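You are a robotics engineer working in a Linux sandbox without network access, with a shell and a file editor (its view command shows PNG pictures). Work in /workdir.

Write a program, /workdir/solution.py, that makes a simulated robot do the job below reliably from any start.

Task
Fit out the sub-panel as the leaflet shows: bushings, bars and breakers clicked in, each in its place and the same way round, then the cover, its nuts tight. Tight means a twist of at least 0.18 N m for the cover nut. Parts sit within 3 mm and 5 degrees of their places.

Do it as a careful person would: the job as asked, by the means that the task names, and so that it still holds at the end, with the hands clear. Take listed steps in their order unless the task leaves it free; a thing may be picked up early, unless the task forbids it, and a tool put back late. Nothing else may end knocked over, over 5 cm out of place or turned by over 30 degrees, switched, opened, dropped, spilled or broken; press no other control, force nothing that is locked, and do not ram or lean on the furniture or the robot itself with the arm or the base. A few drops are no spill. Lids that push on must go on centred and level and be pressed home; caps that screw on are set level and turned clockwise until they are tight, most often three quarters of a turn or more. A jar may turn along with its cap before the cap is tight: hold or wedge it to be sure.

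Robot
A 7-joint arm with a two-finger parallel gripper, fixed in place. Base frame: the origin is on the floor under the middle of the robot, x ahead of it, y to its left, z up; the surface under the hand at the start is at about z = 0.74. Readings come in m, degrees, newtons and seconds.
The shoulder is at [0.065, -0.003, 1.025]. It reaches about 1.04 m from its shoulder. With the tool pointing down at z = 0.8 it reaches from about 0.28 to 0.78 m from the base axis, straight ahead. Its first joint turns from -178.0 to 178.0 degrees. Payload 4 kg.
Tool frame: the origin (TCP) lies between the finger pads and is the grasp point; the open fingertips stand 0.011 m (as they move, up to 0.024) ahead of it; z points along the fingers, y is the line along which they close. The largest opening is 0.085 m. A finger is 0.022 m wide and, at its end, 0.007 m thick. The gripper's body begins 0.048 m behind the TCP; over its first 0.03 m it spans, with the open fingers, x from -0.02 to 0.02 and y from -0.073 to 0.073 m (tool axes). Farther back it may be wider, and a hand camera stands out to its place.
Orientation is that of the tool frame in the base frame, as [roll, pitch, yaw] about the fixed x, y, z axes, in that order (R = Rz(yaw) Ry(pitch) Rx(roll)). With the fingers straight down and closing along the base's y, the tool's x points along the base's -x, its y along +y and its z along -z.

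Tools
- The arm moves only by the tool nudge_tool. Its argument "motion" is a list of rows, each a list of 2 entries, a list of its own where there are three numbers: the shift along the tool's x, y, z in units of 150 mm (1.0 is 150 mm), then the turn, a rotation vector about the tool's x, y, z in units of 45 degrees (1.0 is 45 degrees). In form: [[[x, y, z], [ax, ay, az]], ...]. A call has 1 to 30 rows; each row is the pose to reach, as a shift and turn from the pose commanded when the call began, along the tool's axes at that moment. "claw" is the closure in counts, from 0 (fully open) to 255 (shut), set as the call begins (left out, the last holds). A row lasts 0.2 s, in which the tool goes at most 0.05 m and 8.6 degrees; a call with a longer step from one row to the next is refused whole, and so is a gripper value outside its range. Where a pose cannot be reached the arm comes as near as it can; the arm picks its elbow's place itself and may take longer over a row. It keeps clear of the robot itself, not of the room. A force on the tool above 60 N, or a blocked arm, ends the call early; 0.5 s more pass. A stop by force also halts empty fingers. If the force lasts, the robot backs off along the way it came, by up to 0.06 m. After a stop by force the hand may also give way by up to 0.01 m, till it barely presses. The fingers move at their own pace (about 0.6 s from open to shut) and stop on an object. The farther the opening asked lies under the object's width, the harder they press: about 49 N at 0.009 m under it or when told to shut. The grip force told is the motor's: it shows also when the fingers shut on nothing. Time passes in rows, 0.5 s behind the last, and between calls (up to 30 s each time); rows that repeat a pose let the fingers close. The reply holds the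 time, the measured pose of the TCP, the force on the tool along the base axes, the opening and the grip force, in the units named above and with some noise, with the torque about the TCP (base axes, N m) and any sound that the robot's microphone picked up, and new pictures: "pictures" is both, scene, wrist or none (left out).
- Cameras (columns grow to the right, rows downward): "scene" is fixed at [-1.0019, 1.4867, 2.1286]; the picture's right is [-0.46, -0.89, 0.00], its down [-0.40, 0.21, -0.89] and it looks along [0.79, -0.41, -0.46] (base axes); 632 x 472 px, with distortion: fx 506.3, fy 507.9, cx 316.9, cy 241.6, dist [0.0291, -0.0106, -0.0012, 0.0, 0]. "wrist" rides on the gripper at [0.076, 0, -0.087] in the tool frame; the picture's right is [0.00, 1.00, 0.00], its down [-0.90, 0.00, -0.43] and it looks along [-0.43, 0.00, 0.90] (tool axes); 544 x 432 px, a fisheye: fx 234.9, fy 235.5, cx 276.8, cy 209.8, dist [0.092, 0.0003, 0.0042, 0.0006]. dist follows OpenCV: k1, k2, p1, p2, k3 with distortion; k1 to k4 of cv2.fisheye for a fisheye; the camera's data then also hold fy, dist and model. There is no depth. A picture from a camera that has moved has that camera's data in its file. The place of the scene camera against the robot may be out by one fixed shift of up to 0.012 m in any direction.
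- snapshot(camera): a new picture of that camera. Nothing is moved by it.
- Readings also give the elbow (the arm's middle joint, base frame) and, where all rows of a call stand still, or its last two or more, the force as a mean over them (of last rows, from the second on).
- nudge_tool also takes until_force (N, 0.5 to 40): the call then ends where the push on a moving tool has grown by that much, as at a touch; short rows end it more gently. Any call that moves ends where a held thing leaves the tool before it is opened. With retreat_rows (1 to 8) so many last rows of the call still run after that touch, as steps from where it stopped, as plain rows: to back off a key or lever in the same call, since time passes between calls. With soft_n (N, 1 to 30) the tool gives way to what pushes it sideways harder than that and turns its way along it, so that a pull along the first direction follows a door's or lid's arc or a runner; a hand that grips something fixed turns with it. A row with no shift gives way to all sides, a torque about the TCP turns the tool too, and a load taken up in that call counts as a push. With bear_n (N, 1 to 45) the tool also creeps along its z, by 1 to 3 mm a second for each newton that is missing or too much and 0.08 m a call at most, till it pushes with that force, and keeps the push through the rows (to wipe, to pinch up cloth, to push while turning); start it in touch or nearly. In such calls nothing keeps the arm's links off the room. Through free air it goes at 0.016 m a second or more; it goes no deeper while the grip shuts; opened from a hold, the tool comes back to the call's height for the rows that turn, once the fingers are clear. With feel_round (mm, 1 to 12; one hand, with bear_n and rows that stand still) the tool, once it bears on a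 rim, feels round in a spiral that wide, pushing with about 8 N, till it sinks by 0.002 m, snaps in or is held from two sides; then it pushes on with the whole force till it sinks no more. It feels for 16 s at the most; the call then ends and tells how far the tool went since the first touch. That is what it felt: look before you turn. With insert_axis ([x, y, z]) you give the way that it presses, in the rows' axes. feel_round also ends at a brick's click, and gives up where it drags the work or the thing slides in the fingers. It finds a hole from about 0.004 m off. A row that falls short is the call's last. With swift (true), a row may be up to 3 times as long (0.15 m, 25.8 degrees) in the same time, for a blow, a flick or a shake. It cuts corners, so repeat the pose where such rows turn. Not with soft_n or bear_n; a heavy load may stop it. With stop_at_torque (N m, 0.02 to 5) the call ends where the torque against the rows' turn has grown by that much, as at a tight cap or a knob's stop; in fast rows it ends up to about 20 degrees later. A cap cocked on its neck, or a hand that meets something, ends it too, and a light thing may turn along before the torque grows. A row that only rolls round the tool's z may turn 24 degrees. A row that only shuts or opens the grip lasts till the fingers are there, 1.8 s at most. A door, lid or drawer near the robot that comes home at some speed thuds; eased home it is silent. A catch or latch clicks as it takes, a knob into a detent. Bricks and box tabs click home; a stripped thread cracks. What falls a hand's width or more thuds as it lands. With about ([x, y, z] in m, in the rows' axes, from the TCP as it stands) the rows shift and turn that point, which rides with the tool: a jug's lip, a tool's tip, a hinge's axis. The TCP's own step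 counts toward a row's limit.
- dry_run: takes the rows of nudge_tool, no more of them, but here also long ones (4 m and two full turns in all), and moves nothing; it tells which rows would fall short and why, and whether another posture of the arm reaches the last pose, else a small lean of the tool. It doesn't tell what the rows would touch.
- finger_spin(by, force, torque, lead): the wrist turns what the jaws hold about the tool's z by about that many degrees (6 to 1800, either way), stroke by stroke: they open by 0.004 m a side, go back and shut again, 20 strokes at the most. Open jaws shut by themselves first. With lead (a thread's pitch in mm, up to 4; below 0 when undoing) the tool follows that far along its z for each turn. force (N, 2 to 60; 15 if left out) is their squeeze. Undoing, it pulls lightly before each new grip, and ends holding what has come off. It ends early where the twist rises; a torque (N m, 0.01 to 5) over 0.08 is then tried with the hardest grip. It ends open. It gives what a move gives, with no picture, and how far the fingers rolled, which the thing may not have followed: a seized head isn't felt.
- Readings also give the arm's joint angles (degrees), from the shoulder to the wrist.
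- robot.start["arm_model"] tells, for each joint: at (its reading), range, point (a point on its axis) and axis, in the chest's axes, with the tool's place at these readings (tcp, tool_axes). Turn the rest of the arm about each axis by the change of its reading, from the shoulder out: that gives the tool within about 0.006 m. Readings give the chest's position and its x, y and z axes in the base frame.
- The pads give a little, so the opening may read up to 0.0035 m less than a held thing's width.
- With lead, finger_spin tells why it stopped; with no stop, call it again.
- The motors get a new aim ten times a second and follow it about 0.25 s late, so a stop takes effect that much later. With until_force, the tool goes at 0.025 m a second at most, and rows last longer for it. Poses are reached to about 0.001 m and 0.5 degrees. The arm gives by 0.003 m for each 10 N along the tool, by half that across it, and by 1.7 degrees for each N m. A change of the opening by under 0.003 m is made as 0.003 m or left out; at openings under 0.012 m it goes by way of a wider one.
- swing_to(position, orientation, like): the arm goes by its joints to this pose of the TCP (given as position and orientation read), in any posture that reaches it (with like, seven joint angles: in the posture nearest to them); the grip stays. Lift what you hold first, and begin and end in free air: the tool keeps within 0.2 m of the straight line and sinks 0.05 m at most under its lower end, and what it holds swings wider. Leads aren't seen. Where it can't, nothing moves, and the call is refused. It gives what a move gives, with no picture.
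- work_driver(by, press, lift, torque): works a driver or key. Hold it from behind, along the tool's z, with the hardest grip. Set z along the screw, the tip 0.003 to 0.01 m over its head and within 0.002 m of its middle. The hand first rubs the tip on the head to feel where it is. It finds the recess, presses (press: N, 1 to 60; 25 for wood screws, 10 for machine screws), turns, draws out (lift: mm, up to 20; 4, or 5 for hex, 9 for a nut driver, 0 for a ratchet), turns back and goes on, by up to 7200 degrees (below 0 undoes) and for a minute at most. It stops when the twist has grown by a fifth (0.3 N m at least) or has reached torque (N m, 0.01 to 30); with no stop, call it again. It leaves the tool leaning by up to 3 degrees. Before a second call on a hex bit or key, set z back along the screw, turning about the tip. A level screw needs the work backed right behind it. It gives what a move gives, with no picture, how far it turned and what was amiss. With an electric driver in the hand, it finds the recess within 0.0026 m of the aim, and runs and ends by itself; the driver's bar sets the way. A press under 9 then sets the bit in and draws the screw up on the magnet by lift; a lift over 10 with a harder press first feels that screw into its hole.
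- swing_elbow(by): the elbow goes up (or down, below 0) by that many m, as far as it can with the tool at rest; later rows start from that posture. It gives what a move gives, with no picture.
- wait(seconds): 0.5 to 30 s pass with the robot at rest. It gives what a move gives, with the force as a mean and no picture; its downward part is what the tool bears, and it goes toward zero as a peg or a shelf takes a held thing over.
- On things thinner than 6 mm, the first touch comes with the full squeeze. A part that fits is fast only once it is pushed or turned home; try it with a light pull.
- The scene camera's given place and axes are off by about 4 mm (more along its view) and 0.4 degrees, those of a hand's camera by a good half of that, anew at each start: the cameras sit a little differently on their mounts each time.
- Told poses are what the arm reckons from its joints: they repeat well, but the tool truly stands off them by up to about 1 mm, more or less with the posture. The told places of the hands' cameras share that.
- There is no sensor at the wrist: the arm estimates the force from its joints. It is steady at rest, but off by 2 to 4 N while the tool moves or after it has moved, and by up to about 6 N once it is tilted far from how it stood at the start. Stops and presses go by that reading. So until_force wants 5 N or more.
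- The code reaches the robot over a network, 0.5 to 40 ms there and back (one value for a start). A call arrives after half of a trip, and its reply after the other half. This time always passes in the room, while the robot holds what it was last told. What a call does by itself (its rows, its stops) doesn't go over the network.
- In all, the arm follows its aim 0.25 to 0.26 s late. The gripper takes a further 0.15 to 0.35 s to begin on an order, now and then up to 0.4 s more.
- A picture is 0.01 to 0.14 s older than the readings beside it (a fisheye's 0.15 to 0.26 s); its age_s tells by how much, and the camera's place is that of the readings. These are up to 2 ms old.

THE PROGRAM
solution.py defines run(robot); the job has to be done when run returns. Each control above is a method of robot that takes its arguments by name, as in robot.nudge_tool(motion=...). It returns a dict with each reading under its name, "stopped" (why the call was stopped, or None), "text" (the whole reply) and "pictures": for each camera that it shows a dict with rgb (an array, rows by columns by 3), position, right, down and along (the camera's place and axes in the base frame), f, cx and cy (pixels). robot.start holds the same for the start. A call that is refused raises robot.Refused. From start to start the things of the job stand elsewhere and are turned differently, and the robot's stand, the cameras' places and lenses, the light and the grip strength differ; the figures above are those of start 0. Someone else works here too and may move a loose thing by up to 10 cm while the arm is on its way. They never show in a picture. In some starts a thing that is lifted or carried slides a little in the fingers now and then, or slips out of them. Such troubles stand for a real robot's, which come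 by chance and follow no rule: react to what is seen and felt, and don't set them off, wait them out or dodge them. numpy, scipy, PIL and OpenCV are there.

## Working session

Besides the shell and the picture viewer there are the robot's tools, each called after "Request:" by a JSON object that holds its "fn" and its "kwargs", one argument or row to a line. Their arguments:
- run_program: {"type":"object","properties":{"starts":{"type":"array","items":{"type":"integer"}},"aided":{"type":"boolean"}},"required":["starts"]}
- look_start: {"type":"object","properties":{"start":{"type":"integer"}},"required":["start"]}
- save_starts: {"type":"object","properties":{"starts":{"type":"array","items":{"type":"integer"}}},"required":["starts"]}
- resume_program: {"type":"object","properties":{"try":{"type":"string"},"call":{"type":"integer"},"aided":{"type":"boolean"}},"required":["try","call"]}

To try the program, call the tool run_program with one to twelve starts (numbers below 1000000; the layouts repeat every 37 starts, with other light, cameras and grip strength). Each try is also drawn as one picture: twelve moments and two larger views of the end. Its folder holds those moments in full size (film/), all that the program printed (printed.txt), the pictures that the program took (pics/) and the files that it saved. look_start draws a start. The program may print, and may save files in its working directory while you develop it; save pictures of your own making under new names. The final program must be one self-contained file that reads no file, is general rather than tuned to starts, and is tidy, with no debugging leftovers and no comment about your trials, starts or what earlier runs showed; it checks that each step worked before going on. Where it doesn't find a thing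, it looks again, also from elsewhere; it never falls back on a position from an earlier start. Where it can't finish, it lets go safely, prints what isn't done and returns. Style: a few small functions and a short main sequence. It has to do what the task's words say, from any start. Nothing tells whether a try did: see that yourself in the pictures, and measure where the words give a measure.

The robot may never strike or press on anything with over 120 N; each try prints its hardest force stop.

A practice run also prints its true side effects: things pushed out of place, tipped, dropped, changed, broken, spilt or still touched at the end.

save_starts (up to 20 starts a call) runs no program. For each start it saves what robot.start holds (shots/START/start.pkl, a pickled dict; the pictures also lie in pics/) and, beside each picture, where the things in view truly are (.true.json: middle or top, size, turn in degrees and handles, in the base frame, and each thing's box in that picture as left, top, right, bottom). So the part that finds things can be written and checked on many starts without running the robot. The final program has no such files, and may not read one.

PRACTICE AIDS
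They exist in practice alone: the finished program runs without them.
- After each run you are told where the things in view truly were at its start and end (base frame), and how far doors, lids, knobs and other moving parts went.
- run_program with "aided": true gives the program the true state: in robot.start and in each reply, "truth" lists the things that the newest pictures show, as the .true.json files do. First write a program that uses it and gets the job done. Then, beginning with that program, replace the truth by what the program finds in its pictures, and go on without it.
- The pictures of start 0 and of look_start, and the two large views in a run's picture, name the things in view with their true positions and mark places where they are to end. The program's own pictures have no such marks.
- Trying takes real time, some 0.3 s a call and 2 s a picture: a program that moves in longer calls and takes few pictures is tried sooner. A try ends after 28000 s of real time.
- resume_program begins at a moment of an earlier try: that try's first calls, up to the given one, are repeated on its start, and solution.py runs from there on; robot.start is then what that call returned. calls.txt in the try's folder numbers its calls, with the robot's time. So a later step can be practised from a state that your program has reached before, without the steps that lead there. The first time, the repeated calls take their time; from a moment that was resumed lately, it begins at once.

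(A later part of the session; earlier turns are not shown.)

```bash
cd /workdir && cat src/h_hands.py; ls dev runs
```

```text
# ---------------------------------------------------------------- taking and putting

def take(work, thing, move):
    """Take a thing as planned, after a last look at it from just above."""
    arm = work.arm
    thing.pose = min(grasps_for(thing.kind).variants(thing.pose), key=lambda pose: gap(pose @ move.grasp, move.take)[1])
    work.travel(move.take)
    arm.grip(move.width + move.play)
    work.sink(HOVER @ move.take)
    seen = Thing(thing.kind, thing.pose)
    yaw_slack = 1e-3 if thing.kind in ROUND and lean(thing.pose) < 45 else 2
    share = fit(seen, work.look()[:1], work.others(thing), slack=(0.002, 0.002, 0.0002, 0.1, 0.1, yaw_slack))
    note("  hover", share, off(seen.pose, thing.pose))  #dbg
    if share < 0.15 or norm(seen.centre - thing.centre) > 0.003:
        raise Trouble(f"the {thing.kind} is not where it was")
    tool, thing.pose = seen.pose @ inverse(thing.pose) @ move.take, seen.pose
    work.sink(tool)
    miss = inverse(thing.pose @ move.grasp) @ arm.pose
    arm.grip(0)
    note("  grip", arm.opening * 1000, move.width * 1000, off(arm.pose, tool))  #dbg
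    if abs(arm.opening - move.width) > 0.004:
        raise Trouble(f"the fingers did not close on the {thing.kind}")
    work.grasp = move.grasp @ shift(miss[0, 3], 0, miss[2, 3]) @ turn(Y, rotation_of(miss)[1])
    work.held, work.width, work.origin = thing, move.width, thing.pose
    arm.follow([within_reach(HOVER @ arm.aim)], step=0.01)
    dump(work, work.look()[1], "lift")  #dbg


def dump(work, view, tag):  #dbg
    import pickle  #dbg
    picture = work.arm.reading["pictures"]["wrist"]  #dbg
    pickle.dump((tag, picture, View.mount, work.arm.pose, work.arm.opening, work.held.kind, work.grasp, work.held.flat, [(t.kind, t.pose) for t in work.others()]), open(f"hold{work.arm.calls:04}.pkl", "wb"))  #dbg
def check_hold(work, view):
    """See whether the thing sits in the fingers as it was taken, or else how it does."""
    thing, tool = work.held, work.arm.pose
    dump(work, view, "check")  #dbg
    thing.pose = tool @ inverse(work.grasp)
    near, slid = Thing(thing.kind, thing.pose), Thing(thing.kind, thing.pose)
    share = fit(near, [view], work.others(), (2,), (0.0003, 0.0003, 0.0003, 0.2, 0.2, 0.2), tool)
    best = fit(slid, [view], work.others(), (12, 6, 3, 2), (0.003, 0.0003, 0.003, 0.4, 4, 0.4), tool)
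    note("  hold", share, best, off(inverse(tool) @ slid.pose, inverse(work.grasp)))  #dbg
    if best < 0.15:
        raise Trouble(f"the {thing.kind} has shifted in the fingers")
    if best > 1.3 * share or not thing.flat or thing.kind == "cover":
        work.grasp = inverse(slid.pose) @ tool


def let_go(work):
    arm = work.arm
    work.held.pose = arm.pose @ inverse(work.grasp)
    arm.grip(work.width + PLAY)
    work.held = None


def put_down(work, pose):
    """Set the held thing down in that pose."""
    work.travel(pose @ work.grasp)
    check_hold(work, work.look()[1])
    work.sink(pose @ work.grasp, slack=0.005)
    note("  put", off(work.arm.pose @ inverse(work.grasp), pose), work.arm.force)  #dbg
    let_go(work)
    work.rise()


def set_aside(work):
    """Set the held thing on a free spot, or else back where it came from."""
    thing, terrain = work.held, work.terrain()
    poses = np.array(stages(thing, terrain) * (thing.kind != "cover") + [work.origin])
    tools = poses @ work.grasp
    room = terrain.room(tools, *hand_points(work.width, PLAY))
    costs = np.where(reachable(tools) & (room >= 0), (180 - lean(tools)) / 40 - room, 10)
    costs[-1] = 9
    work.travel(tools[costs.argmin()])
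    work.arm.sink(tools[costs.argmin()])
    let_go(work)


# ---------------------------------------------------------------- seating

# How far above its seat each sort of part first meets the rim of its place, and how far once it has entered.
ENTRY = {"bushing": (0.0095, 0.0022), "bar": (0.006, 0.0022), "breaker": (0.0095, 0.0022), "cover": (0.0125, 0), "nut": (0.0105, 0.006)}


def check_can(work, views):
    """See where the can stands as the arm reckons in this posture."""
    panel = work.panel()
    share = fit(panel, views, work.others(work.can, *work.fitted), slack=(0.002, 0.002, 0.001, 0.15, 0.15, 0.7))
    note("  can", share, off(panel.pose, work.can.pose))  #dbg
    if share < 0.2 or gap(panel.pose, work.can.pose)[0] > 0.005:
        raise CanMoved("the can is not where it was")
    work.place_can(panel.pose)


def height_over(work, seat):
    """How far the held thing is above its seat."""
    return (work.arm.pose @ inverse(work.grasp) - work.can.pose @ seat)[2, 3]


def hover(work, seat):
    """Hold the thing just above the rim of its place."""
    arm, thing, views = work.arm, work.held, []
    above = shift(z=ENTRY[thing.kind.split()[-1]][0] + 0.003) @ seat
    aside = shift(x=0.007 * (thing.kind in TWINS))
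    work.travel(work.can.pose @ aside @ above @ work.grasp)
    for low in (False, True):
        if low:
            work.sink(work.can.pose @ aside @ above @ work.grasp)
        around, near = work.look()
        views.append(around)
        check_hold(work, near)
        check_can(work, views)
    arm.align(work.can.pose @ above @ work.grasp, carry(inverse(work.grasp), thing.shape.corners[::2]))
    note("  aligned", off(arm.pose @ inverse(work.grasp), work.can.pose @ seat))  #dbg


def enter(work, seat):
    """Let the held thing sink into its place, feeling round for it where it lands on the rim."""
    arm, (rim, entered) = work.arm, ENTRY[work.held.kind.split()[-1]]
    for _ in range(2):
        hover(work, seat)
        arm.sounds = ""
        arm.bear(8, 10)
        note("  entered", off(arm.pose @ inverse(work.grasp), work.can.pose @ seat), arm.force)  #dbg
        if height_over(work, seat) > (rim + entered) / 2:
            arm.bear(14, 6)
            note("  pushed", off(arm.pose @ inverse(work.grasp), work.can.pose @ seat), arm.force)  #dbg
        if height_over(work, seat) > (rim + entered) / 2:
            arm.bear(10, 4, feel_round=3)
            note("  felt", off(arm.pose @ inverse(work.grasp), work.can.pose @ seat), arm.force)  #dbg
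        if height_over(work, seat) < (rim + entered) / 2 or "snap" in arm.sounds:
            return
        ease(arm)
    raise Trouble(f"the {work.held.kind} did not go into its place")


def ease(arm):
    """Take the push off."""
    for _ in range(3):
        arm.bear(2, 8)
        if arm.force[2] < 6:
            break


def press(arm, forces, lowest):
    """Push down ever harder till something snaps or the hand has come down that far; true if it snapped."""
    for newtons in forces:
        if "snap" in arm.sounds or arm.pose[2, 3] < lowest:
            break
        arm.bear(newtons, 10)
        note("  press", newtons, (arm.pose[2, 3] - lowest) * 1000, arm.force, arm.sounds)  #dbg
    ease(arm)
    return "snap" in arm.sounds


def press_on_top(work, thing):
    """Push a part home with the fingertips: a breaker on its shoulders, others on their top."""
    opening, top = (0.047, 0.055) if "breaker" in thing.kind else (0, thing.shape.high[:, 2].max())
    tools = thing.pose @ shift(z=top + 0.008 + tip_depth(opening)) @ np.array([DOWN, turn(Z, 180) @ DOWN])
    tools = lean_into_reach(tools)[0]
    tool = tools[abs(joints_for(tools)[:, 6]).argmin()]
    work.travel(tool)
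    work.arm.grip(opening)
    work.sink(tool, slack=0.004)
    snapped = press(work.arm, (15, 30, 45, 45), tool[2, 3] - 0.016)
    work.rise()
    return snapped


def accept(work, thing, seat):
    """Count a part as fitted if a picture shows it in its seat."""
    thing.pose, views = work.can.pose @ seat, work.look()[:1]
    gain, size = evidence(thing, views, work.others(thing))
    note("  accept", gain / size, size * 1e6)  #dbg
    work.fitted[thing] = seat


def click_in(work, seat):
    arm, thing = work.arm, work.held
    enter(work, seat)
    snapped = press(arm, (22, 32, 42), arm.pose[2, 3] - height_over(work, seat) - 0.003)
    note("  pressed", snapped, off(arm.pose @ inverse(work.grasp), work.can.pose @ seat), arm.force)  #dbg
    let_go(work)
    work.rise()
    thing.pose = work.can.pose @ seat
    if not snapped and not press_on_top(work, thing):
        raise Trouble(f"the {thing.kind} did not click in")
    accept(work, thing, seat)


def lay_on(work, seat):
    thing = work.held
    enter(work, seat)
    ease(work.arm)
    let_go(work)
    work.rise()
    accept(work, thing, seat)


# ---------------------------------------------------------------- nuts

PITCH, NUT_WIDTH, TWIST = 0.001, 0.026, 0.3


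def stroke_about(stud, terrain):
    """Tool poses about a stud, clockwise and down with the thread: a long stroke with the hand as upright as may be."""
    strokes = []
    for tilt in sorted(range(-35, 36, 5), key=abs):
        depth = (0.0085 - 0.011 * np.sin(np.radians(abs(tilt)))) / np.cos(np.radians(tilt))
        grasp = shift(z=0.012) @ turn(Y, tilt) @ DOWN @ shift(z=depth - tip_depth(NUT_WIDTH))
        tools = np.array([turn(Z, -yaw) @ grasp for yaw in range(0, 720, 8)])
        able = reachable(stud @ tools) & (terrain.room(stud @ tools, *hand_points(NUT_WIDTH, PLAY)) >= 0)
        for (part,) in ndimage.find_objects(ndimage.label(able)[0]):
            spare = max(part.stop - part.start - 30, 0) // 2
            strokes.append((min(part.stop - part.start, 16) - abs(tilt) / 3, tools[part][spare:spare + 30]))
    if not strokes:
        raise Trouble("the stud is out of reach")
    return np.array([shift(z=-PITCH * 8 * k / 360) @ tool for k, tool in enumerate(max(strokes, key=lambda s: s[0])[1])])


def tighten(work, nut, seat):
    """Turn a nut down its stud stroke by stroke, till it is seen to be down and twice resists at once."""
    arm, stud = work.arm, work.can.pose @ seat
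    stroke = stroke_about(stud, work.terrain(nut))
    note("  stroke", len(stroke) * 8 - 8, "tilt", 180 - lean(stroke[0]), "r", norm(stud[:2, 3] - SHOULDER[:2]), "call", arm.calls)  #dbg
    work.travel(stud @ stroke[0])
    work.sink(stud @ stroke[0])
    total, unseen, firm = 0, 360, 0
    while total < 4000:
        arm.grip(0)
        if abs(arm.opening - NUT_WIDTH) > 0.004:
            raise Trouble("the fingers did not close on the nut")
        arm.send(stud @ stroke, free=False, stop_at_torque=TWIST)
        stopped, row = arm.reading["stopped"], np.argmin([gap(arm.pose, tool)[1] for tool in stud @ stroke])
        note("  turn", row * 8, arm.force, arm.reading["torque"][2], arm.opening * 1000, off(arm.pose, stud @ stroke[row]))  #dbg
        arm.grip(NUT_WIDTH + PLAY)
        total, unseen = total + 8 * max(row, 10), unseen + 8 * row
        views = work.look()[:1] if stopped or unseen > 600 else []
        arm.follow(list(stud @ stroke[row::-1]))
        if views:
            views += work.look()[:1]
            share = fit(nut, views, work.others(nut), (6, 3, 2), (0.001, 0.001, 0.002, 1e-3, 1e-3, 1e-3))
            note("  nut", share, off(nut.pose, stud))  #dbg
            stud[:2, 3], unseen = nut.pose[:2, 3], 0
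        firm = firm + 1 if stopped and (nut.pose - stud)[2, 3] < 0.0015 and (row < 5 or not firm) else 0
        if firm == 3:
            return
    raise Trouble("the nut did not get tight")


def screw_on(work, seat):
    nut = work.held
    enter(work, seat)
    ease(work.arm)
    let_go(work)
    tighten(work, nut, seat)
    work.rise()
    accept(work, nut, seat)
dev:
alltruth.py
b1.py
b2.py
b3.py
ba.py
base.py
c1.py
c2.py
cam.py
col.py
dims.py
ex1.py
ex2.py
ex3.py
ex4.py
ex5.py
ex6.py
exlib.py
map.py
mont.py
p1.py
p2.py
p3.py
p4.py
p5.py
p6.py
p7.py
p8.py
par.sh
q1.py
q2.py
r1.py
r2.py
ref.py
resume.sh
s1.py
s2.py
s3.py
s4.py
sweep.py
t1.py
t2.py
t3.py
t4.py
t5.py
t6.py
t7.py
t8.py
truth.py
u1.py
u2.py
u3.py
u4.py
u5.py
u6.py
u7.py
u8.py
v1.py
v2.py
v3.py
v4.py
v5.py
vt.py

runs:
002_start1
004_start1
005_start1
006_start1
007_start0
007_start11
007_start14
007_start5
008_start1
008_start10
008_start12
008_start2
008_start3
008_start4
008_start6
008_start7
008_start8
008_start9
009_start13
009_start15
009_start16
009_start17
009_start18
009_start19
009_start20
009_start21
009_start22
009_start23
009_start24
010_start1
011_start1
012_start1
013_start1
014_start1
015_start1
016_start3
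017_start1
017_start3
017_start5
017_start8
018_start1
019_start1
```

```bash
cd /workdir && cat dev/vt.py dev/c1.py dev/c2.py dev/p3.py dev/q1.py dev/q2.py dev/par.sh dev/resume.sh; ls runs/017_start1 | head -80; ls runs/017_start1/pics | wc -l
```

```text
import sys,json,glob,time,pickle
sys.path.insert(0,'/workdir');sys.path.insert(0,'/workdir/dev')
from lib import *
import lib
def blind_for(d,opening=0.085):
    T=shift(*d['position']);T[:3,:3]=np.transpose([d['right'],d['down'],d['along']])
    C=shift(0.076,0,-0.087);C[:3,:3]=np.transpose([[0,1,0],unit(np.array([-0.903,0,-0.4295])),unit(np.array([-0.4295,0,0.903]))])
    tool=T@inverse(C)
    if hasattr(lib,'hand_blocks'): return [carry(tool,b) for b in hand_blocks(opening)[:-2]]
    B=[]
    for s in (-1,1):
        B+=[lattice((-.012,.012),(s*.041,s*.052),(-.03,.013)),lattice((-.018,.018),(s*.04,s*.076),(-.07,-.024)),lattice((-.02,.02),(s*.01,s*.05),(-.08,-.035))]
    B+=[lattice((-.038,.038),(-.04,.04),(-.09,-.063))]
    return [carry(tool,b) for b in B]
def load(path,opening=0.085):
    path=path[:-4] if path.endswith('.png') else path
    d=json.load(open(path+'.json'));d['rgb']=cv2.imread(path+'.png')[:,:,::-1].copy()
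    v=View(d,blind_for(d,opening));v.name=path.split('/')[-1][:3];return v
def views_of(folder): return [load(f) for f in sorted(glob.glob(folder+'/pics/*wrist.png'))]
def save(n,rgb): cv2.imwrite(n,np.ascontiguousarray(rgb[:,:,::-1]))
def overlay(things,view,others=(),size=400,focus=None,half=None,draw=True):
    focus=things[0] if focus is None else focus
    c=view.project(focus.centre[None])[0];half=half or min(280,1.15*view.focal[0]*focus.shape.radius/norm(focus.centre-view.eye)+4)
    s=size/(2*half);M=np.array([[s,0,size/2-s*c[0]],[0,s,size/2-s*c[1]]])
    im=cv2.warpAffine(view.rgb,M,(size,size),flags=cv2.INTER_CUBIC)
    for t in things if draw else []:
        p,uv,n,pa=visible_edges(t,view,[o for o in list(things)+list(others) if o is not t])
        for q in uv*s+M[:,2]: cv2.circle(im,(int(q[0]*16),int(q[1]*16)),12,(255,0,255),-1,cv2.LINE_AA,4)
    cv2.putText(im,getattr(view,'name',''),(2,12),0,.4,(255,255,0),1)
    return im
def mont(ims,cols,name='/workdir/tmp/a.png'):
    ims=list(ims)
    while len(ims)%cols: ims.append(ims[0]*0)
    save(name,np.vstack([np.hstack(ims[k:k+cols]) for k in range(0,len(ims),cols)]))
def near(V,t,k):
    L=[v for v in V if v.shows(v.project(carry(t.pose,t.shape.corners))).mean()>(.9 if t.shape.radius<.1 else .45)]
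    return sorted(L,key=lambda v:norm(v.eye-t.centre))[:k]
def show(p): 
    return '%s yaw %.2f lean %.2f'%((p[:3,3]*1000).round(2),np.degrees(np.arctan2(p[1,0],p[0,0])),lean(p))
KIND={'sub-panel can':'can','panel cover':'cover','cable bushing':'bushing','cover nut':'nut'}
def guesses(t):
    k=KIND.get(t['name'],t['name'])
    if k not in SHAPES: return []
    c=np.array([0,0,t['size'][2]/2]);out=[]
    if t['tilt']<3: R=[turn(Z,t['yaw'])]
    elif k in('bushing','nut'): R=[turn(Z,a)@turn(Y,t['tilt']) for a in range(0,360,15)]
    elif k=='cover': R=[turn(Z,t['yaw'])]
    elif 'bar' in k: R=[turn(Z,t['yaw'])@turn(X,s*t['tilt']) for s in(-1,1)]
    else: R=[turn(Z,t['yaw']+a)@turn(Y,s*t['tilt']) for s in(-1,1) for a in (0,90,180,270)]
    return [Thing(k,shift(*t['centre'])@r@shift(*-c)) for r in R]
def from_truth(L,V,n=6):
    T=[]
    for t in sorted(L,key=lambda t:t['tilt']):
        G=guesses(t)
        if not G: continue
        W=near(V,G[0],n)
        sc=[fit(g,W[:3],T,reaches=(3,),slack=(.001,)*3+(3,)*3) for g in G] if len(G)>1 else [0]
        g=G[int(np.argmax(sc))];g.truth=t;T.append(g)
    for g in T:
        g.share=fit(g,near(V,g,n),[o for o in T if o is not g],reaches=(3,2),slack=(.002,)*3+(3,)*3)
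    return T
def ortho(v,pose,c,half,n=300):
    g=np.mgrid[:n,:n];s=2*half/n
    P=np.stack([c[0]-half+g[1]*s,c[1]+half-g[0]*s,np.full((n,n),c[2])],-1)/1000
    uv=v.project(carry(pose,P.reshape(-1,3))).reshape(n,n,2)
    im=cv2.remap(v.rgb,uv.astype(np.float32),None,cv2.INTER_CUBIC);return im,v.shows(uv).mean()
def ring(im,c,half,x,y,r):
    s=len(im)/(2*half);cv2.circle(im,(int((x-c[0]+half)*s*16),int((c[1]+half-y)*s*16)),int(r*s*16),(255,0,255),1,cv2.LINE_AA,4)
def ref(s):
    View.mount,L=pickle.load(open(f'/workdir/tmp/ref{s}.pkl','rb'))
    return views_of(f'/workdir/data/{s}'),[Thing(k,p) for k,p,_ in L]
def det(s):
    View.mount,L=pickle.load(open(f'/workdir/tmp/det{s}.pkl','rb'))
    return [Thing(k,p) for k,p,_ in L]
def drawn(v,K,which=None):
    im=v.rgb.copy()
    for t in K if which is None else which:
        if t.kind not in FURNITURE+['can','cover'] or which is not None:
            for q in visible_edges(t,v,[o for o in K if o is not t])[1]: cv2.circle(im,(int(q[0]*16),int(q[1]*16)),6,(255,0,255),-1,cv2.LINE_AA,4)
            cv2.putText(im,t.kind[:2],v.project(t.centre).astype(int),0,.45,(0,255,255),1)
    return im
def state(run,step):
    w=Workplace.__new__(Workplace);w.held=None
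    View.mount,things,w.bench,_=pickle.load(open(f'/workdir/runs/{run}/state{step}.pkl','rb'))
    w.things=[Thing(k,p) for k,p,_ in things];w.can=w.things[0]
    for t in w.things: t.flat=True
    w.fitted={t:s for t,(_,_,s) in zip(w.things,things) if s is not None}
    return w
from vt import *
for run in sys.argv[1:]:
    V=views_of('runs/'+run)[1:];w=state(run,0);print(run,off(View.mount,np.eye(4)))
    C=V[5:11]
    for v in C: print('   ',v.name,(v.eye-w.can.centre).round(2),'roll',round(np.degrees(np.arctan2(v.pose[1,0],v.pose[0,0]))))
    for k in range(3):
        sh=calibrate(w.can,C);print('  again',off(View.mount,np.eye(4)),round(sh,3),show(w.can.pose))
    det(int(run.split('start')[1]));print('  ref',off(View.mount,np.eye(4)))
    sh=calibrate(w.can,C);print('  from ref',off(View.mount,np.eye(4)),round(sh,3),show(w.can.pose))
from vt import *
run=sys.argv[1];V=views_of('runs/'+run)[1:];w=state(run,0);C=V[5:11]
for name in ('run','ref'):
    if name=='ref': det(int(run.split('start')[1]));fit(w.can,C,slack=SLIDING)
    print(name,show(w.can.pose))
    for v in V[:5]+C:
        t=Thing('can',w.can.pose);s=fit(t,[v],reaches=(4,2,2),slack=(.003,)*3+(1,1,1));print('  ',v.name,round(s,2),off(t.pose,w.can.pose))
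    if name=='run': mont([overlay([w.can],v,size=380,half=170) for v in C],3)
from vt import *
def flat(s):
    View.mount,L=pickle.load(open(f'/workdir/tmp/flat{s}.pkl','rb'));K=[Thing(k,p) for k,p,_ in L]
    for t in K: t.flat=True
    return K
m=lambda x,y,z:shift(x/1000,y/1000,z/1000)
STEPS=[('bushing',m(x,SOCKET_Y,12)) for x in SOCKET_X]+[('ground bar',m(48,68,30)),('neutral bar',m(-48,68,30)),('double breaker',m(SLOT_X[:2].mean(),0,12))]+[(k+' breaker',m(x,0,12)) for k,x in zip(['lighting','arc fault','outlet','lighting','outlet','arc fault'],SLOT_X[2:])]+[('cover',m(0,0,70))]+[('nut',m(x,y,72)) for x,y in STUDS]
def bench_of(s,K):
    return footprints(K)
if __name__=='__main__':
  for s in map(int,sys.argv[1:]):
    K=flat(s);can=K[0];done=[];out=[];t0=time.time();B=bench_of(s,K)
    for kind,seat in STEPS:
        goal=can.pose@seat;C=[t for t in K if t.kind==kind and t not in done]
        if not C: out.append('NO '+kind);continue
        t=min(C,key=lambda t:(lean(t.pose)>45,norm(t.centre-SHOULDER)));g=grasps_for(kind);o=''
        for k in range(6):
            T=Terrain([x for x in K if x is not t],B);M=Move(t,goal,T);c=M.cost
            if k==0: o+='%s:%.0f'%(kind[:3],c)
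            if not np.isfinite(c):
                o=o.upper()+'(r%.2f here%d goal%d)'%(np.hypot(*(t.centre-SHOULDER)[:2]),np.isfinite(g.costs(t.pose,T,leeway=14)[0]).sum(),np.isfinite(g.costs(goal,T)[0][g.central]).sum())
                for n in sorted([x for x in K if x is not t and x not in done and x.kind.split()[-1] in HOLDS and norm(x.centre-t.centre)<.12],key=lambda x:norm(x.centre-t.centre)):
                    M=Move(n,None,Terrain([x for x in K if x is not n],B))
                    if np.isfinite(M.cost): n.pose=M.put@inverse(M.grasp);o+='PARK '+n.kind[:3];break
                else: break
                continue
            t.pose=M.put@inverse(M.grasp)
            if c>4: o+='[w%.0f %.0f>%.0f%s]'%(M.width*1000,180-lean(M.take),180-lean(M.put),' TIGHT'*(M.play<.005))
            if M.last: break
        t.pose=goal;done.append(t)
        if c>8 or '(' in o or 'TIGHT' in o or k>1 or 'cov' in o: out.append(o)
    print(s,'%.0fs'%(time.time()-t0),' '.join(out),flush=True)
from vt import *
import solution
def why(w,t,place):
    T=w.terrain(t);g=grasps_for(t.kind);goal=on_bench(w.can.pose)@shift(*np.divide(place,1000))
    wide,tight=(g.costs(t.pose,T,leeway=14,play=p)[0] for p in (PLAY,TIGHT_PLAY))
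    direct=np.where(g.central,g.costs(goal,T,tilt_scale=14)[0],np.inf)
    st=stages(t,T)
    print(t.kind,'wide',np.isfinite(wide).sum(),'tight',np.isfinite(tight).sum(),'direct',np.isfinite(direct).sum(),'stages',len(st))
    if st:
        there=np.array([g.costs(p,T)[0] for p in st]);up=np.array([lean(p)<45 for p in st])
        print('  up',np.isfinite(there[up]).any(0).sum(),'lying',np.isfinite(there[~up]).any(0).sum(),'both',(np.isfinite(there[up]).any(0)&np.isfinite(there[~up]).any(0)).sum(),'up&direct',(np.isfinite(there[up]).any(0)&np.isfinite(direct)).sum(), 'here&any',(np.isfinite(tight)&np.isfinite(there).any(0)).sum())
    print('  ',Move(t,goal,T).cost)
if __name__=='__main__':
  for run,step,k in(('017_start5',3,'ground bar'),('017_start8',2,'bushing')):
    w=state(run,step)
    t=[t for t in w.loose() if t.kind==k][0]
    why(w,t,solution.STEPS[step][1])
    t.pose=shift(z=.0005)@t.pose;why(w,t,solution.STEPS[step][1])
from map import *
ims=[]
for a in sys.argv[1:]:
    run,step=a.split(':');w=state(run,int(step))
    im,px=topmap(w.things,.003)
    for p in w.bench: cv2.circle(im,px(p),0,(0,255,0),-1)
    for s in w.terrain().free_spots(.04,w.can.centre): cv2.circle(im,px(s[:3,3]),5,(255,0,0),-1)
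    ims.append(im)
mont(ims,2)
#!/bin/sh
# par.sh script starts...: run on two cores
export OMP_NUM_THREADS=1 OPENBLAS_NUM_THREADS=1
s=$1; shift; A=""; B=""; k=0
for x in "$@"; do if [ $((k%2)) = 0 ]; then A="$A $x"; else B="$B $x"; fi; k=$((k+1)); done
python3 $s $A > tmp/o1 2>&1 & python3 $s $B > tmp/o2 2>&1; wait; sort -n -s tmp/o1 tmp/o2
#!/bin/sh
# resume.sh runfolder step [extra.py]: build solution.py that resumes there; prints the call number
cd /workdir; ./build.sh
echo "RESUME = ('/workdir/runs/$1/state$2.pkl', $2)" >> solution.py
[ -n "$3" ] && cat "$3" >> solution.py
python3 -c "import pickle;print('call',pickle.load(open('/workdir/runs/$1/state$2.pkl','rb'))[3])"
calls.txt
film
film.png
hold0064.pkl
hold0067.pkl
hold0069.pkl
hold0117.pkl
hold0120.pkl
hold0136.pkl
hold0139.pkl
hold0156.pkl
hold0159.pkl
hold0161.pkl
hold0189.pkl
hold0193.pkl
hold0210.pkl
hold0213.pkl
hold0215.pkl
hold0240.pkl
hold0243.pkl
hold0245.pkl
hold0269.pkl
hold0272.pkl
hold0290.pkl
hold0294.pkl
hold0310.pkl
hold0315.pkl
hold0317.pkl
hold0344.pkl
hold0347.pkl
hold0349.pkl
hold0369.pkl
hold0372.pkl
hold0374.pkl
hold0399.pkl
hold0402.pkl
hold0404.pkl
hold0425.pkl
hold0428.pkl
hold0430.pkl
hold0463.pkl
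hold0466.pkl
hold0468.pkl
hold0489.pkl
hold0495.pkl
hold0510.pkl
hold0514.pkl
hold0530.pkl
hold0533.pkl
hold0535.pkl
hold0559.pkl
hold0562.pkl
hold0578.pkl
hold0582.pkl
hold0597.pkl
hold0600.pkl
hold0602.pkl
hold0625.pkl
hold0628.pkl
hold0630.pkl
hold0662.pkl
hold0665.pkl
hold0667.pkl
hold0776.pkl
hold0779.pkl
hold0798.pkl
hold0801.pkl
hold0803.pkl
hold0900.pkl
hold0904.pkl
hold0906.pkl
hold1002.pkl
hold1006.pkl
hold1025.pkl
hold1029.pkl
hold1031.pkl
pics
printed.txt
solution.py
state0.pkl
506
```

```bash
cd /workdir && grep -v '^    !' runs/017_start1/printed.txt | cut -c1-170 | head -230
```

```text
  found can [608.27, 73.44, 781.25] lean 0.0 False share 0.52 gain 0.63
  found leaflet [915.42, 124.15, 840.45] lean 61.61 False share 0.59 gain 0.76
    elbow [-25.7, 31.0, -23.4, 104.7, -15.5, 35.5, 15.9] [-18.5, 29.5, -12.8, 105.0, -24.8, 37.3, 24.1] [-9.24, 28.69, 0.0, 105.37, -34.24, 40.04, 32.17] [ 0.4 -0.4  0.3]
mount [ 2.5 -0.1 -0.2] [-0.1 -0.   0.2] 0.52 [607.57, 69.53, 740.0]
  found cover [556.52, 465.88, 769.82] lean 0.0 True share 0.61 gain 0.71
    elbow [-39.1, 30.3, 24.6, 112.1, -73.5, 58.0, -119.6] [-49.8, 29.2, 9.6, 111.7, -68.9, 51.1, -122.5] [-56.56, 29.15, 0.0, 111.46, -65.71, 46.75, -124.84] [-0.1  0.6 -
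  found arc fault breaker [709.52, -232.59, 754.68] lean 95.64 False share 0.6 gain 0.68
  found outlet breaker [633.41, -394.29, 754.03] lean 97.48 False share 0.59 gain 0.66
  found arc fault breaker [615.39, -121.14, 784.69] lean 0.0 True share 0.51 gain 0.52
  found outlet breaker [615.26, -173.18, 784.88] lean 0.0 True share 0.51 gain 0.4
  found lighting breaker [616.92, -299.33, 784.52] lean 0.0 True share 0.47 gain 0.4
  found double breaker [507.79, -202.77, 784.91] lean 0.0 True share 0.4 gain 0.38
  found lighting breaker [508.22, -126.41, 785.37] lean 0.0 True share 0.45 gain 0.34
  found bushing [527.57, -394.32, 752.4] lean 97.0 True share 0.5 gain 1.54
  found neutral bar [436.73, -237.58, 751.95] lean 90.0 True share 0.52 gain 0.62
  found bushing [388.31, -249.33, 759.02] lean 97.0 True share 0.48 gain 1.68
  found bushing [411.21, -304.69, 762.82] lean 0.0 True share 0.45 gain 1.46
  found ground bar [479.3, -302.7, 755.95] lean 0.0 True share 0.5 gain 0.42
  found parts board [520.38, -224.38, 747.75] lean 0.0 False share 0.53 gain 0.18
    elbow [38.4, 40.1, -27.5, 62.1, 28.5, 80.4, 25.1] [40.8, 39.2, -22.1, 62.3, 24.9, 79.3, 27.2] [51.52, 37.26, 0.0, 62.93, 10.62, 76.5, 35.92] [ 0.8 -0.3  0.9] [ 0.  0.
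  found cover board [525.14, 389.18, 749.0] lean 0.0 False share 0.55 gain 0.22
  found nut [424.52, 280.96, 753.09] lean 0.0 True share 0.74 gain 0.42
  found nut [404.88, 399.35, 753.15] lean 0.0 True share 0.76 gain 0.4
  found nut [411.75, 351.79, 753.13] lean 0.0 True share 0.73 gain 0.41
  found nut [395.18, 458.79, 753.31] lean 0.0 True share 0.61 gain 0.48
STEP 0 call 52 t 185.6
  found bushing [412.21, -306.1, 762.78] lean 0.0 True share 0.55 gain 1.54
  inspected [ 1.  -1.4 -0. ] [ 0.   0.  -0.1]
 move bushing call 56 t 200.6 cost 1.36 True w 23.4 tilt 0.0 0.0 9.5 [522.42, 115.47, 800.63]
  hover 0.43 [-0.1 -0.2  0. ] [ 0.  0. -0.]
  grip 23.0 23.4 [0.7 0.1 0.1] [-0.1  0.   0.1]
  hold 0.35 0.45 [ 1.3 -0.2 -0.3] [ 0.2  3.2 -0. ]
  can 0.57 [ 0.  -0.5 -0.7] [ 0.1  0.  -0.1]
  hold 0.22 0.34 [ 1.6 -0.3 -0. ] [ 0.1  4.1 -0. ]
  can 0.54 [ 0.  -0.1  0.3] [ 0.  0. -0.]
  aligned [ 0.1 -0.2 12.7] [-0.   0.3  0.1]
  entered [0.1 0.1 1.6] [0.  0.4 0.1] [0.07, 0.4, 4.1]
  press 22 3.13 [-3.53, -1.04, 20.11] snap
  pressed True [ 1.  -0.7  0.2] [ 0.1 -0.1  0.1] [2.29, -0.1, 3.6]
  accept 1.06 711.76
STEP 1 call 77 t 237.1
  found bushing [528.6, -394.85, 753.07] lean 97.0 True share 0.55 gain 1.9
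  inspected [ 1.1 -0.7  0.7] [0.  0.  0.6]
 move bushing call 81 t 248.0 cost 13.97 False w 23.4 tilt 7.0 7.0 9.5 [383.56, -449.41, 770.82]
  hover 0.44 [0.8 0.4 0. ] [ 0.  -0.  -0.3]
  grip 28.9 23.4 [-1.3  0.2  0. ] [-0.3  0.2 -0. ]
bushing: the fingers did not close on the bushing
    elbow [-16.1, 57.4, 50.3, 61.1, -34.1, 76.8, -83.2] [-26.5, 52.0, 23.0, 60.3, -11.3, 71.5, -96.1] [-36.28, 51.15, 0.0, 59.64, 7.49, 71.14, -107.36] [-0.3  0.   0.2] [
  found bushing [528.65, -393.9, 752.75] lean 97.0 True share 0.56 gain 1.79
  inspected [-0.9  0.8 -0.3] [-0.  -0.  -0.4]
 move bushing call 97 t 282.1 cost 14.52 False w 23.4 tilt 7.0 7.0 9.5 [388.96, -446.29, 775.75]
    elbow [-73.7, 40.7, -23.6, 100.4, -37.3, 25.8, -90.2] [-69.8, 39.5, -17.4, 100.6, -44.8, 28.2, -84.1] [-58.23, 37.9, 0.0, 101.11, -59.88, 35.76, -73.09] [-0.4  0.  -0
  hover 0.0 [-0.1  0.1  0. ] [ 0. -0. -0.]
bushing: the bushing is not where it was
  found bushing [578.07, -479.47, 752.79] lean 97.0 True share 0.57 gain 1.54
  inspected [ 80.3 -78.7   0. ] [ -0.6   2.6 128. ]
 move bushing call 109 t 308.9 cost 13.9 False w 23.4 tilt 7.0 7.0 9.5 [376.97, -453.21, 769.88]
  hover 0.26 [ 1.3 -0.4  0. ] [ 0.   0.  -0.3]
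  grip 24.2 23.4 [-0.1 -0.1  0.1] [-0.2 -0.1  0.2]
  hold 0.14 0.25 [ 1.3 -0.4 -1.3] [ 0.  -2.2 -0.2]
  put [ 0.4 -0.4  0.8] [-0.  -0.4  0. ] [0.2, 0.8, 2.9]
  found bushing [388.39, -250.85, 759.15] lean 97.0 True share 0.57 gain 2.04
  inspected [ 0.1 -1.5  0.1] [0.2 1.1 0.1]
 move bushing call 127 t 350.7 cost 11.87 False w 23.4 tilt 52.0 45.0 9.5 [471.84, -448.0, 775.48]
    elbow [-45.0, 42.9, -27.2, 87.0, 26.2, 76.6, 9.6] [-30.7, 39.6, -2.7, 87.6, 12.1, 72.4, 22.5] [-28.9, 39.5, 0.0, 87.73, 10.46, 72.1, 23.84] [0.1 0.5 0.1] [ 0.1 -0.1 -
  hover 0.23 [0.  0.  0.1] [ 0.  -0.   0.1]
  grip 24.2 23.4 [ 0.1 -0.   0.1] [ 0.2 -0.   0.1]
  hold 0.34 0.52 [-3.6  0.3  2.9] [ 0.1 -1.7  0.1]
  put [ 0.3 -0.6  0.2] [-0.   0.   0.1] [1.8, 1.9, 1.4]
    elbow [-84.9, 47.5, -28.0, 97.5, -51.1, 29.1, 112.2] [-74.1, 44.2, -10.4, 98.0, -66.7, 38.7, 122.5] [-67.34, 43.57, 0.0, 98.16, -72.8, 44.5, 125.53] [-0.1  0.4  0.4] 
  found bushing [493.96, -447.79, 756.72] lean 0.0 True share 0.54 gain 1.38
  inspected [ 1.7  0.8 -0.2] [ 0.  -0.  -0.1]
 move bushing call 147 t 397.7 cost 0.53 True w 23.4 tilt 0.0 0.0 9.5 [534.85, 57.31, 799.11]
    elbow [-8.0, 42.8, 30.8, 97.1, 25.0, 28.3, 97.7] [-22.8, 40.1, 7.1, 96.5, 50.7, 36.7, 77.5] [-27.22, 40.13, 0.0, 96.37, 56.29, 39.82, 73.5] [ 0.2  0.3 -0.4] [-0.1  0.
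  hover 0.46 [-0.   0.3  0. ] [-0. -0. -0.]
  grip 23.0 23.4 [-0.5 -0.1  0.2] [0.2 0.  0.1]
  hold 0.4 0.49 [0.3 0.2 2.5] [ 0.1  4.7 -0. ]
  can 0.6 [-0.1  0.1  0.1] [-0.2 -0.   0.1]
  hold 0.18 0.25 [0.4 0.3 2.1] [ 0.1  4.6 -0. ]
  can 0.54 [-0.1 -0.2  0.1] [-0.  -0.1  0. ]
  aligned [-0.5  0.1 12.7] [-0.1 -0.  -0.1]
  entered [-0.1  0.1  2.1] [-0.2 -0.1 -0.1] [-0.17, 0.06, 3.8]
  press 22 3.08 [-5.95, -1.25, 20.48] snap
  pressed True [-1.5 -0.3  0.1] [-0.1  0.2  0. ] [-2.59, -1.3, 3.79]
  accept 0.98 720.56
STEP 2 call 177 t 444.3
  found bushing [385.41, -448.12, 752.65] lean 97.0 True share 0.55 gain 1.8
  inspected [-0.9  0.2 -1.2] [155.1  88.5  22.4]
 move bushing call 181 t 453.5 cost 9.56 False w 23.4 tilt 52.0 45.0 9.5 [368.46, -448.0, 772.87]
  hover 0.61 [-0.7 -0.5  0.1] [-0.   0.   0.4]
  grip 24.2 23.4 [ 0.  -0.4  0.3] [ 0.2 -0.  -0.1]
    elbow [-93.5, 58.3, -26.0, 73.9, -29.5, 70.0, 120.7] [-83.3, 55.4, -5.2, 74.5, -45.2, 77.4, 130.7] [-80.52, 55.1, 0.0, 74.61, -48.85, 79.49, 132.7] [-0.3  0.1  0.4] [
  hold 0.12 0.3 [ 0.7 -0.3  0.8] [ 0.1 -3.1 -0.1]
  put [ 0.2 -0.1  0.9] [ 0.  -0.3  0.3] [0.5, 0.6, 3.9]
    elbow [-61.2, 40.9, 24.0, 103.6, -73.8, 60.0, -47.9] [-64.9, 40.3, 18.5, 103.4, -71.5, 56.9, -49.0] [-77.01, 39.62, 0.0, 102.77, -62.68, 47.11, -54.28] [-0.  -0.3 -0.
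    elbow [-44.0, 44.9, 20.8, 74.9, -18.8, 69.0, -22.4] [-51.7, 44.0, 6.3, 74.5, -8.4, 67.4, -30.0] [-54.88, 44.12, 0.0, 74.2, -3.82, 67.07, -33.56] [0.5 0.1 0.2] [ 0.   
  found bushing [386.98, -448.25, 756.69] lean 0.0 True share 0.52 gain 1.45
  inspected [ 0.8 -0.2 -0.9] [-0.   0.3 -0.4]
 move bushing call 202 t 504.5 cost 1.36 True w 23.4 tilt 0.0 0.0 9.5 [542.12, -2.68, 800.63]
  hover 0.43 [-0.3 -0.3 -0. ] [ 0. -0. -0.]
  grip 24.2 23.4 [ 0.4  0.1 -0.4] [-0.1  0.1  0.1]
  hold 0.33 0.41 [ 0.2 -0.3  2. ] [-0.1  3.6  0. ]
  can 0.54 [1.2 0.8 0.2] [ 0.1  0.2 -0.1]
  hold 0.25 0.36 [ 0.5 -0.4  1.7] [-0.1  3.9  0. ]
  can 0.52 [-0.  -0.1  0.2] [ 0.2 -0.1  0. ]
  aligned [ 0.1 -0.4 12.9] [-0.2 -0.1  0.1]
  entered [ 0.3 -0.3  1.1] [-0.2 -0.1  0.1] [-0.42, 0.3, 4.4]
  press 22 3.14 [-4.36, 1.2, 20.37] snap
  pressed True [1.3 0.8 0.2] [ 0.1 -0.4  0.2] [1.32, 1.36, 3.79]
  accept 1.18 713.67
STEP 3 call 227 t 542.7
    elbow [-9.3, 43.4, 24.5, 80.1, -4.0, 63.2, -105.0] [-14.6, 42.3, 14.8, 79.8, 3.3, 63.2, -110.7] [-22.73, 42.05, 0.0, 79.49, 13.96, 64.17, -119.08] [-0.1  0.5  0.7] [-
  found ground bar [480.1, -302.79, 756.81] lean 0.0 True share 0.6 gain 0.44
  inspected [ 0.8 -0.1  0.9] [-0.  -0.  -0.1]
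 move ground bar call 232 t 551.1 cost 0.71 True w 12.0 tilt 0.0 0.0 9.5 [683.53, 33.43, 803.2]
  hover 0.55 [-0.1 -0.2  0.1] [ 0.   0.  -0.1]
  grip 12.1 12.0 [-0.  -0.4  0.4] [-0.1  0.2 -0.2]
  hold 0.4 0.45 [-0.2  0.4 -0.3] [0.  0.6 0.2]
  can 0.49 [-0.7  0.5 -0.5] [-0.  -0.   0.1]
  hold 0.4 0.43 [ 0.8  0.1 -1. ] [0.  1.3 0.2]
  can 0.47 [-0.  -0.1  0.1] [ 0. -0.  0.]
  aligned [ 0.2 -0.3  8.9] [-0.1 -0.1  0. ]
  entered [0.  0.3 2.7] [-0.2  0.   0. ] [-0.85, -0.42, 4.2]
  press 22 4.67 [-7.24, -1.37, 19.13] snap
  pressed True [-0.3  0.5  1.7] [-0.1 -0.1  0.1] [-0.47, -0.6, 2.84]
  accept 0.27 860.95
STEP 4 call 255 t 594.0
    elbow [-13.6, 58.4, -43.2, 57.1, 36.5, 76.5, 77.1] [-1.2, 52.1, -9.5, 58.2, 7.6, 70.4, 92.4] [2.98, 51.57, 0.0, 58.5, -0.3, 70.06, 96.82] [-0.2 -0.6 -0.6] [ 0.  -0.1 
  found neutral bar [436.59, -238.87, 752.06] lean 90.0 True share 0.61 gain 0.77
  inspected [-0.1 -1.3  0.1] [-0.   0.  -0.2]
 move neutral bar call 260 t 605.1 cost 22.06 False w 21.2 tilt 0.0 0.0 9.5 [418.0, -417.95, 768.71]
    elbow [-35.2, 28.6, 25.6, 110.8, -44.8, 57.4, 1.0] [-44.2, 27.5, 12.9, 110.5, -39.3, 53.4, -4.4] [-53.44, 27.41, 0.0, 110.12, -33.29, 49.87, -10.42] [-0.2 -0.  -0.2] 
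  hover 0.44 [ 0.2 -0.3 -0. ] [-0.  -0.  -0.2]
  grip 19.9 21.2 [ 0.3  0.1 -0.4] [ 0. -0.  0.]
  hold 0.44 0.62 [ 1.   0.9 -1.6] [0.1 1.6 0.7]
  put [-0.1 -0.8  2. ] [-0.4 -0.1 -0.2] [-0.4, 0.7, 2.9]
    elbow [-35.7, 44.3, 26.7, 77.5, -21.2, 64.6, -24.0] [-39.0, 43.6, 20.4, 77.4, -16.6, 63.5, -27.4] [-49.99, 42.81, 0.0, 76.85, -1.12, 61.86, -38.87] [-0.3 -0.3 -0.6] [
  found neutral bar [418.03, -446.17, 746.17] lean 90.0 True share 0.62 gain 0.8
  inspected [ 0.1  0.6 -1.9] [0.4 0.1 0.3]
 move neutral bar call 282 t 655.4 cost 11.97 False w 75.0 tilt 45.0 45.0 9.5 [508.0, -308.03, 766.36]
  hover 0.65 [-1.2  0.2  0. ] [ 0.  -0.   0.2]
  grip 74.9 75.0 [ 0.1 -0.1  0.3] [-0.3  0.  -0.2]
    elbow [-104.8, 54.2, -51.7, 101.1, -8.1, 23.1, 81.1] [-74.7, 41.2, -1.0, 102.4, -68.5, 46.2, 128.7] [-73.95, 41.21, 0.0, 102.34, -68.96, 46.68, 128.76] [-0.  -0.4  0.
  hold 0.3 0.35 [ 3.2  0.  -3. ] [-0.2  2.2  0.2]
  put [-0.1  0.9  1.7] [ 0.1  0.1 -0.2] [1.1, -0.6, 4.5]
    elbow [-43.9, 68.6, 20.3, 39.5, -44.2, 112.2, -34.5] [-48.1, 68.2, 5.8, 39.1, -33.2, 109.0, -38.8] [-49.65, 68.22, 0.0, 39.02, -28.89, 107.76, -40.75] [-0.   0.2 -0.3
  found neutral bar [507.7, -291.79, 756.72] lean 0.0 True share 0.49 gain 0.34
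  inspected [-0.2  1.3 -1.6] [-0.1 -0.1 -0.7]
 move neutral bar call 302 t 701.0 cost 1.41 True w 12.0 tilt 0.0 0.0 9.5 [666.74, 128.63, 803.2]
  hover 0.3 [ 1.8 -0.5  0. ] [ 0.   0.  -0.1]
  grip 12.1 12.0 [-0.1 -0.7 -0.4] [-0.1 -0.   0.1]
    elbow [-9.0, 44.5, 43.8, 83.1, -32.2, 65.3, -123.0] [-24.1, 39.7, 15.6, 82.2, -11.5, 59.5, -138.9] [-33.01, 39.46, 0.0, 81.74, 0.1, 58.75, -148.04] [ 0.2 -0.4 -0.3] [
  hold 0.5 0.51 [-0.1  0.2 -0.5] [-0.   0.3  0.4]
  can 0.51 [-0.5 -0.5 -0.3] [-0.1  0.1 -0.1]
  hold 0.43 0.41 [ 1.9  0.2 -3.7] [-0.   5.7  0.2]
  can 0.49 [0.  0.2 0.2] [-0. -0.  0.]
  aligned [-0.2 -0.2 10.3] [ 0.1 -0.2 -0. ]
  entered [ 0.3 -0.6  1.4] [-0.  -0.   0.2] [-0.17, -0.42, 4.84]
  press 22 4.09 [-4.34, -2.37, 19.93] 
  press 32 3.29 [-9.62, -4.19, 30.07] snap
  pressed True [ 0.  -0.5  0.3] [ 0.  -0.2  0.2] [-0.95, -1.43, 5.76]
  accept 0.25 868.74
STEP 5 call 330 t 753.3
    elbow [-6.1, 58.2, -45.7, 59.5, 39.0, 75.7, 66.3] [4.9, 51.9, -15.9, 60.1, 13.4, 69.5, 80.1] [11.95, 50.73, 0.0, 60.44, 0.0, 68.73, 87.85] [ 0.4 -0.4  0.2] [-0.   0.1
    elbow [-47.8, 43.9, -21.0, 77.1, 3.1, 68.2, 120.2] [-41.8, 42.4, -9.8, 77.4, -5.0, 68.3, 126.4] [-36.29, 41.8, 0.0, 77.66, -11.68, 68.97, 131.38] [-0.3  0.2  0.3] [-0
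  found double breaker [507.77, -203.9, 784.77] lean 0.0 True share 0.5 gain 0.46
  inspected [-0.  -1.1 -0.1] [ 0.  -0.  -0.8]
 move double breaker call 336 t 764.1 cost 0.37 True w 42.0 tilt 0.0 0.0 9.5 [594.51, 144.68, 831.61]
  hover 0.35 [ 0.2 -0.7 -0.1] [ 0.  -0.   0.4]
  grip 42.1 42.0 [ 0.1 -0.  -0.2] [-0.  -0.3 -0.1]
  hold 0.48 0.51 [ 0.1  0.5 -0.2] [-1.1 -0.5 -0.1]
  can 0.59 [-0.3 -0.3 -0.2] [ 0.2  0.1 -0.1]
  hold 0.34 0.38 [-0.3  0.7  0.6] [-1.  -0.6 -0.2]
  can 0.55 [ 0.3 -0.2 -0. ] [-0.  -0.   0.1]
  aligned [-0.   0.1 12.2] [-0.1 -0.1  0. ]
  entered [ 0.2 -0.6  1. ] [-0.2 -0.1  0. ] [-0.71, -0.89, 2.92]
  press 22 3.85 [-4.31, -2.42, 18.34] 
  press 32 3.75 [-7.66, -3.72, 29.09] 
  press 42 2.55 [-12.35, -5.86, 38.93] snap
  pressed True [ 0.5 -0.9 -0.5] [-0.1 -0.3  0.1] [-2.14, -3.0, 5.63]
  accept 0.18 4136.63
STEP 6 call 357 t 808.9
  found lighting breaker [507.65, -127.74, 784.88] lean 0.0 True share 0.51 gain 0.49
  inspected [-0.6 -1.3 -0.5] [-0.  -0.   0.2]
 move lighting breaker call 361 t 823.5 cost 1.07 True w 42.0 tilt 0.0 0.0 9.5 [600.93, 106.68, 831.61]
  hover 0.39 [ 0.1 -0.8 -0.2] [-0.  -0.1  0.8]
  grip 42.1 42.0 [0.1 0.1 0.1] [-0.1 -0.  -0.1]
  hold 0.51 0.55 [-0.6  0.2  0.8] [-0.8 -0.4  0.1]
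  can 0.54 [ 0.   0.3 -0. ] [ 0.  -0.1  0. ]
  hold 0.41 0.46 [-1.4  0.6  0.8] [-0.7 -1.1 -0.1]
  can 0.52 [ 0.4 -0.2  0.2] [-0.1 -0.2 -0. ]
  aligned [ 0.2 -0.3 12.1] [-0.3 -0.2  0.1]
  entered [ 0.3 -0.4  0.8] [-0.3 -0.1  0.2] [-1.41, -0.98, 3.82]
  press 22 2.74 [-5.96, -1.9, 19.2] snap
  pressed True [-0.1 -0.8 -0.3] [-0.2  0.1  0.2] [-0.46, -0.39, 3.18]
  accept 0.23 1574.95
STEP 7 call 387 t 863.6
  found arc fault breaker [614.88, -121.65, 784.83] lean 0.0 True share 0.5 gain 0.46
  inspected [-0.5 -0.5  0.1] [-0.  0. -0.]
 move arc fault breaker call 391 t 877.1 cost 1.07 True w 42.0 tilt 0.0 0.0 9.5 [605.62, 81.73, 831.61]
  hover 0.49 [ 0.2 -0.4 -0.2] [-0.  -0.   0.3]
  grip 42.1 42.0 [0.2 0.5 0.5] [ 0.1  0.  -0.1]
  hold 0.51 0.58 [-1.   0.4  2.5] [-0.5 -0.1 -0. ]
  can 0.54 [-0.2  0.  -0.1] [-0.   0.2 -0. ]
  hold 0.42 0.52 [-0.2  0.6  2.2] [-0.4 -0.1 -0. ]
  can 0.53 [0.2 0.1 0.1] [ 0.  -0.1 -0. ]
  aligned [ 0.1  0.1 12.7] [-0.1  0.1 -0.1]
  entered [ 0.2 -0.3  2. ] [-0.1  0.2 -0.1] [-1.71, -0.23, 4.05]
  press 22 4.88 [-6.67, -1.07, 19.68] 
  press 32 3.88 [-9.9, -1.86, 29.69] snap
  pressed True [ 0.  -0.6  0.9] [-0.1  0.2  0. ] [-1.33, 0.24, 4.56]
  accept 0.63 1592.67
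STEP 8 call 412 t 913.1
    elbow [-36.7, 54.0, -20.5, 55.9, 4.0, 77.4, 112.6] [-32.8, 52.8, -10.4, 56.1, -4.1, 77.4, 117.2] [-28.37, 52.25, 0.0, 56.38, -12.38, 78.09, 121.72] [ 0.3  0.  -0.7] [
  found outlet breaker [614.94, -173.7, 784.83] lean 0.0 True share 0.54 gain 0.55
  inspected [-0.3 -0.5 -0.1] [-0.  -0.   0.3]
 move outlet breaker call 417 t 927.8 cost 1.07 True w 42.0 tilt 0.0 0.0 9.5 [609.85, 56.79, 831.61]
  hover 0.46 [ 0.1 -0.9 -0.2] [-0.  -0.1  0.1]
  grip 42.1 42.0 [ 0.3 -0.6  0.8] [-0.1  0.1 -0.1]
  hold 0.34 0.47 [2.  0.5 0.8] [-0.9  1.5 -0.2]
  can 0.54 [ 0.2  0.2 -0.1] [ 0.   0.1 -0. ]
  hold 0.37 0.4 [-0.1  0.1  1.6] [-0.5  0.5  0.3]
  can 0.49 [ 0.1 -0.2  0.4] [-0.  -0.1 -0. ]
  aligned [ 0.1 -1.  13. ] [-0.1  0.   0. ]
  entered [ 0.5 -1.1  0.4] [0.1 0.1 0.1] [0.74, -5.62, 2.54]
  press 22 2.89 [-4.84, -7.46, 19.18] 
  press 32 1.89 [-10.76, -8.51, 29.75] snap
  pressed True [ 0.2 -1.5 -1.1] [ 0.2 -0.2  0.1] [-2.41, -7.2, 4.83]
  accept 0.38 1521.75
STEP 9 call 451 t 973.9
```

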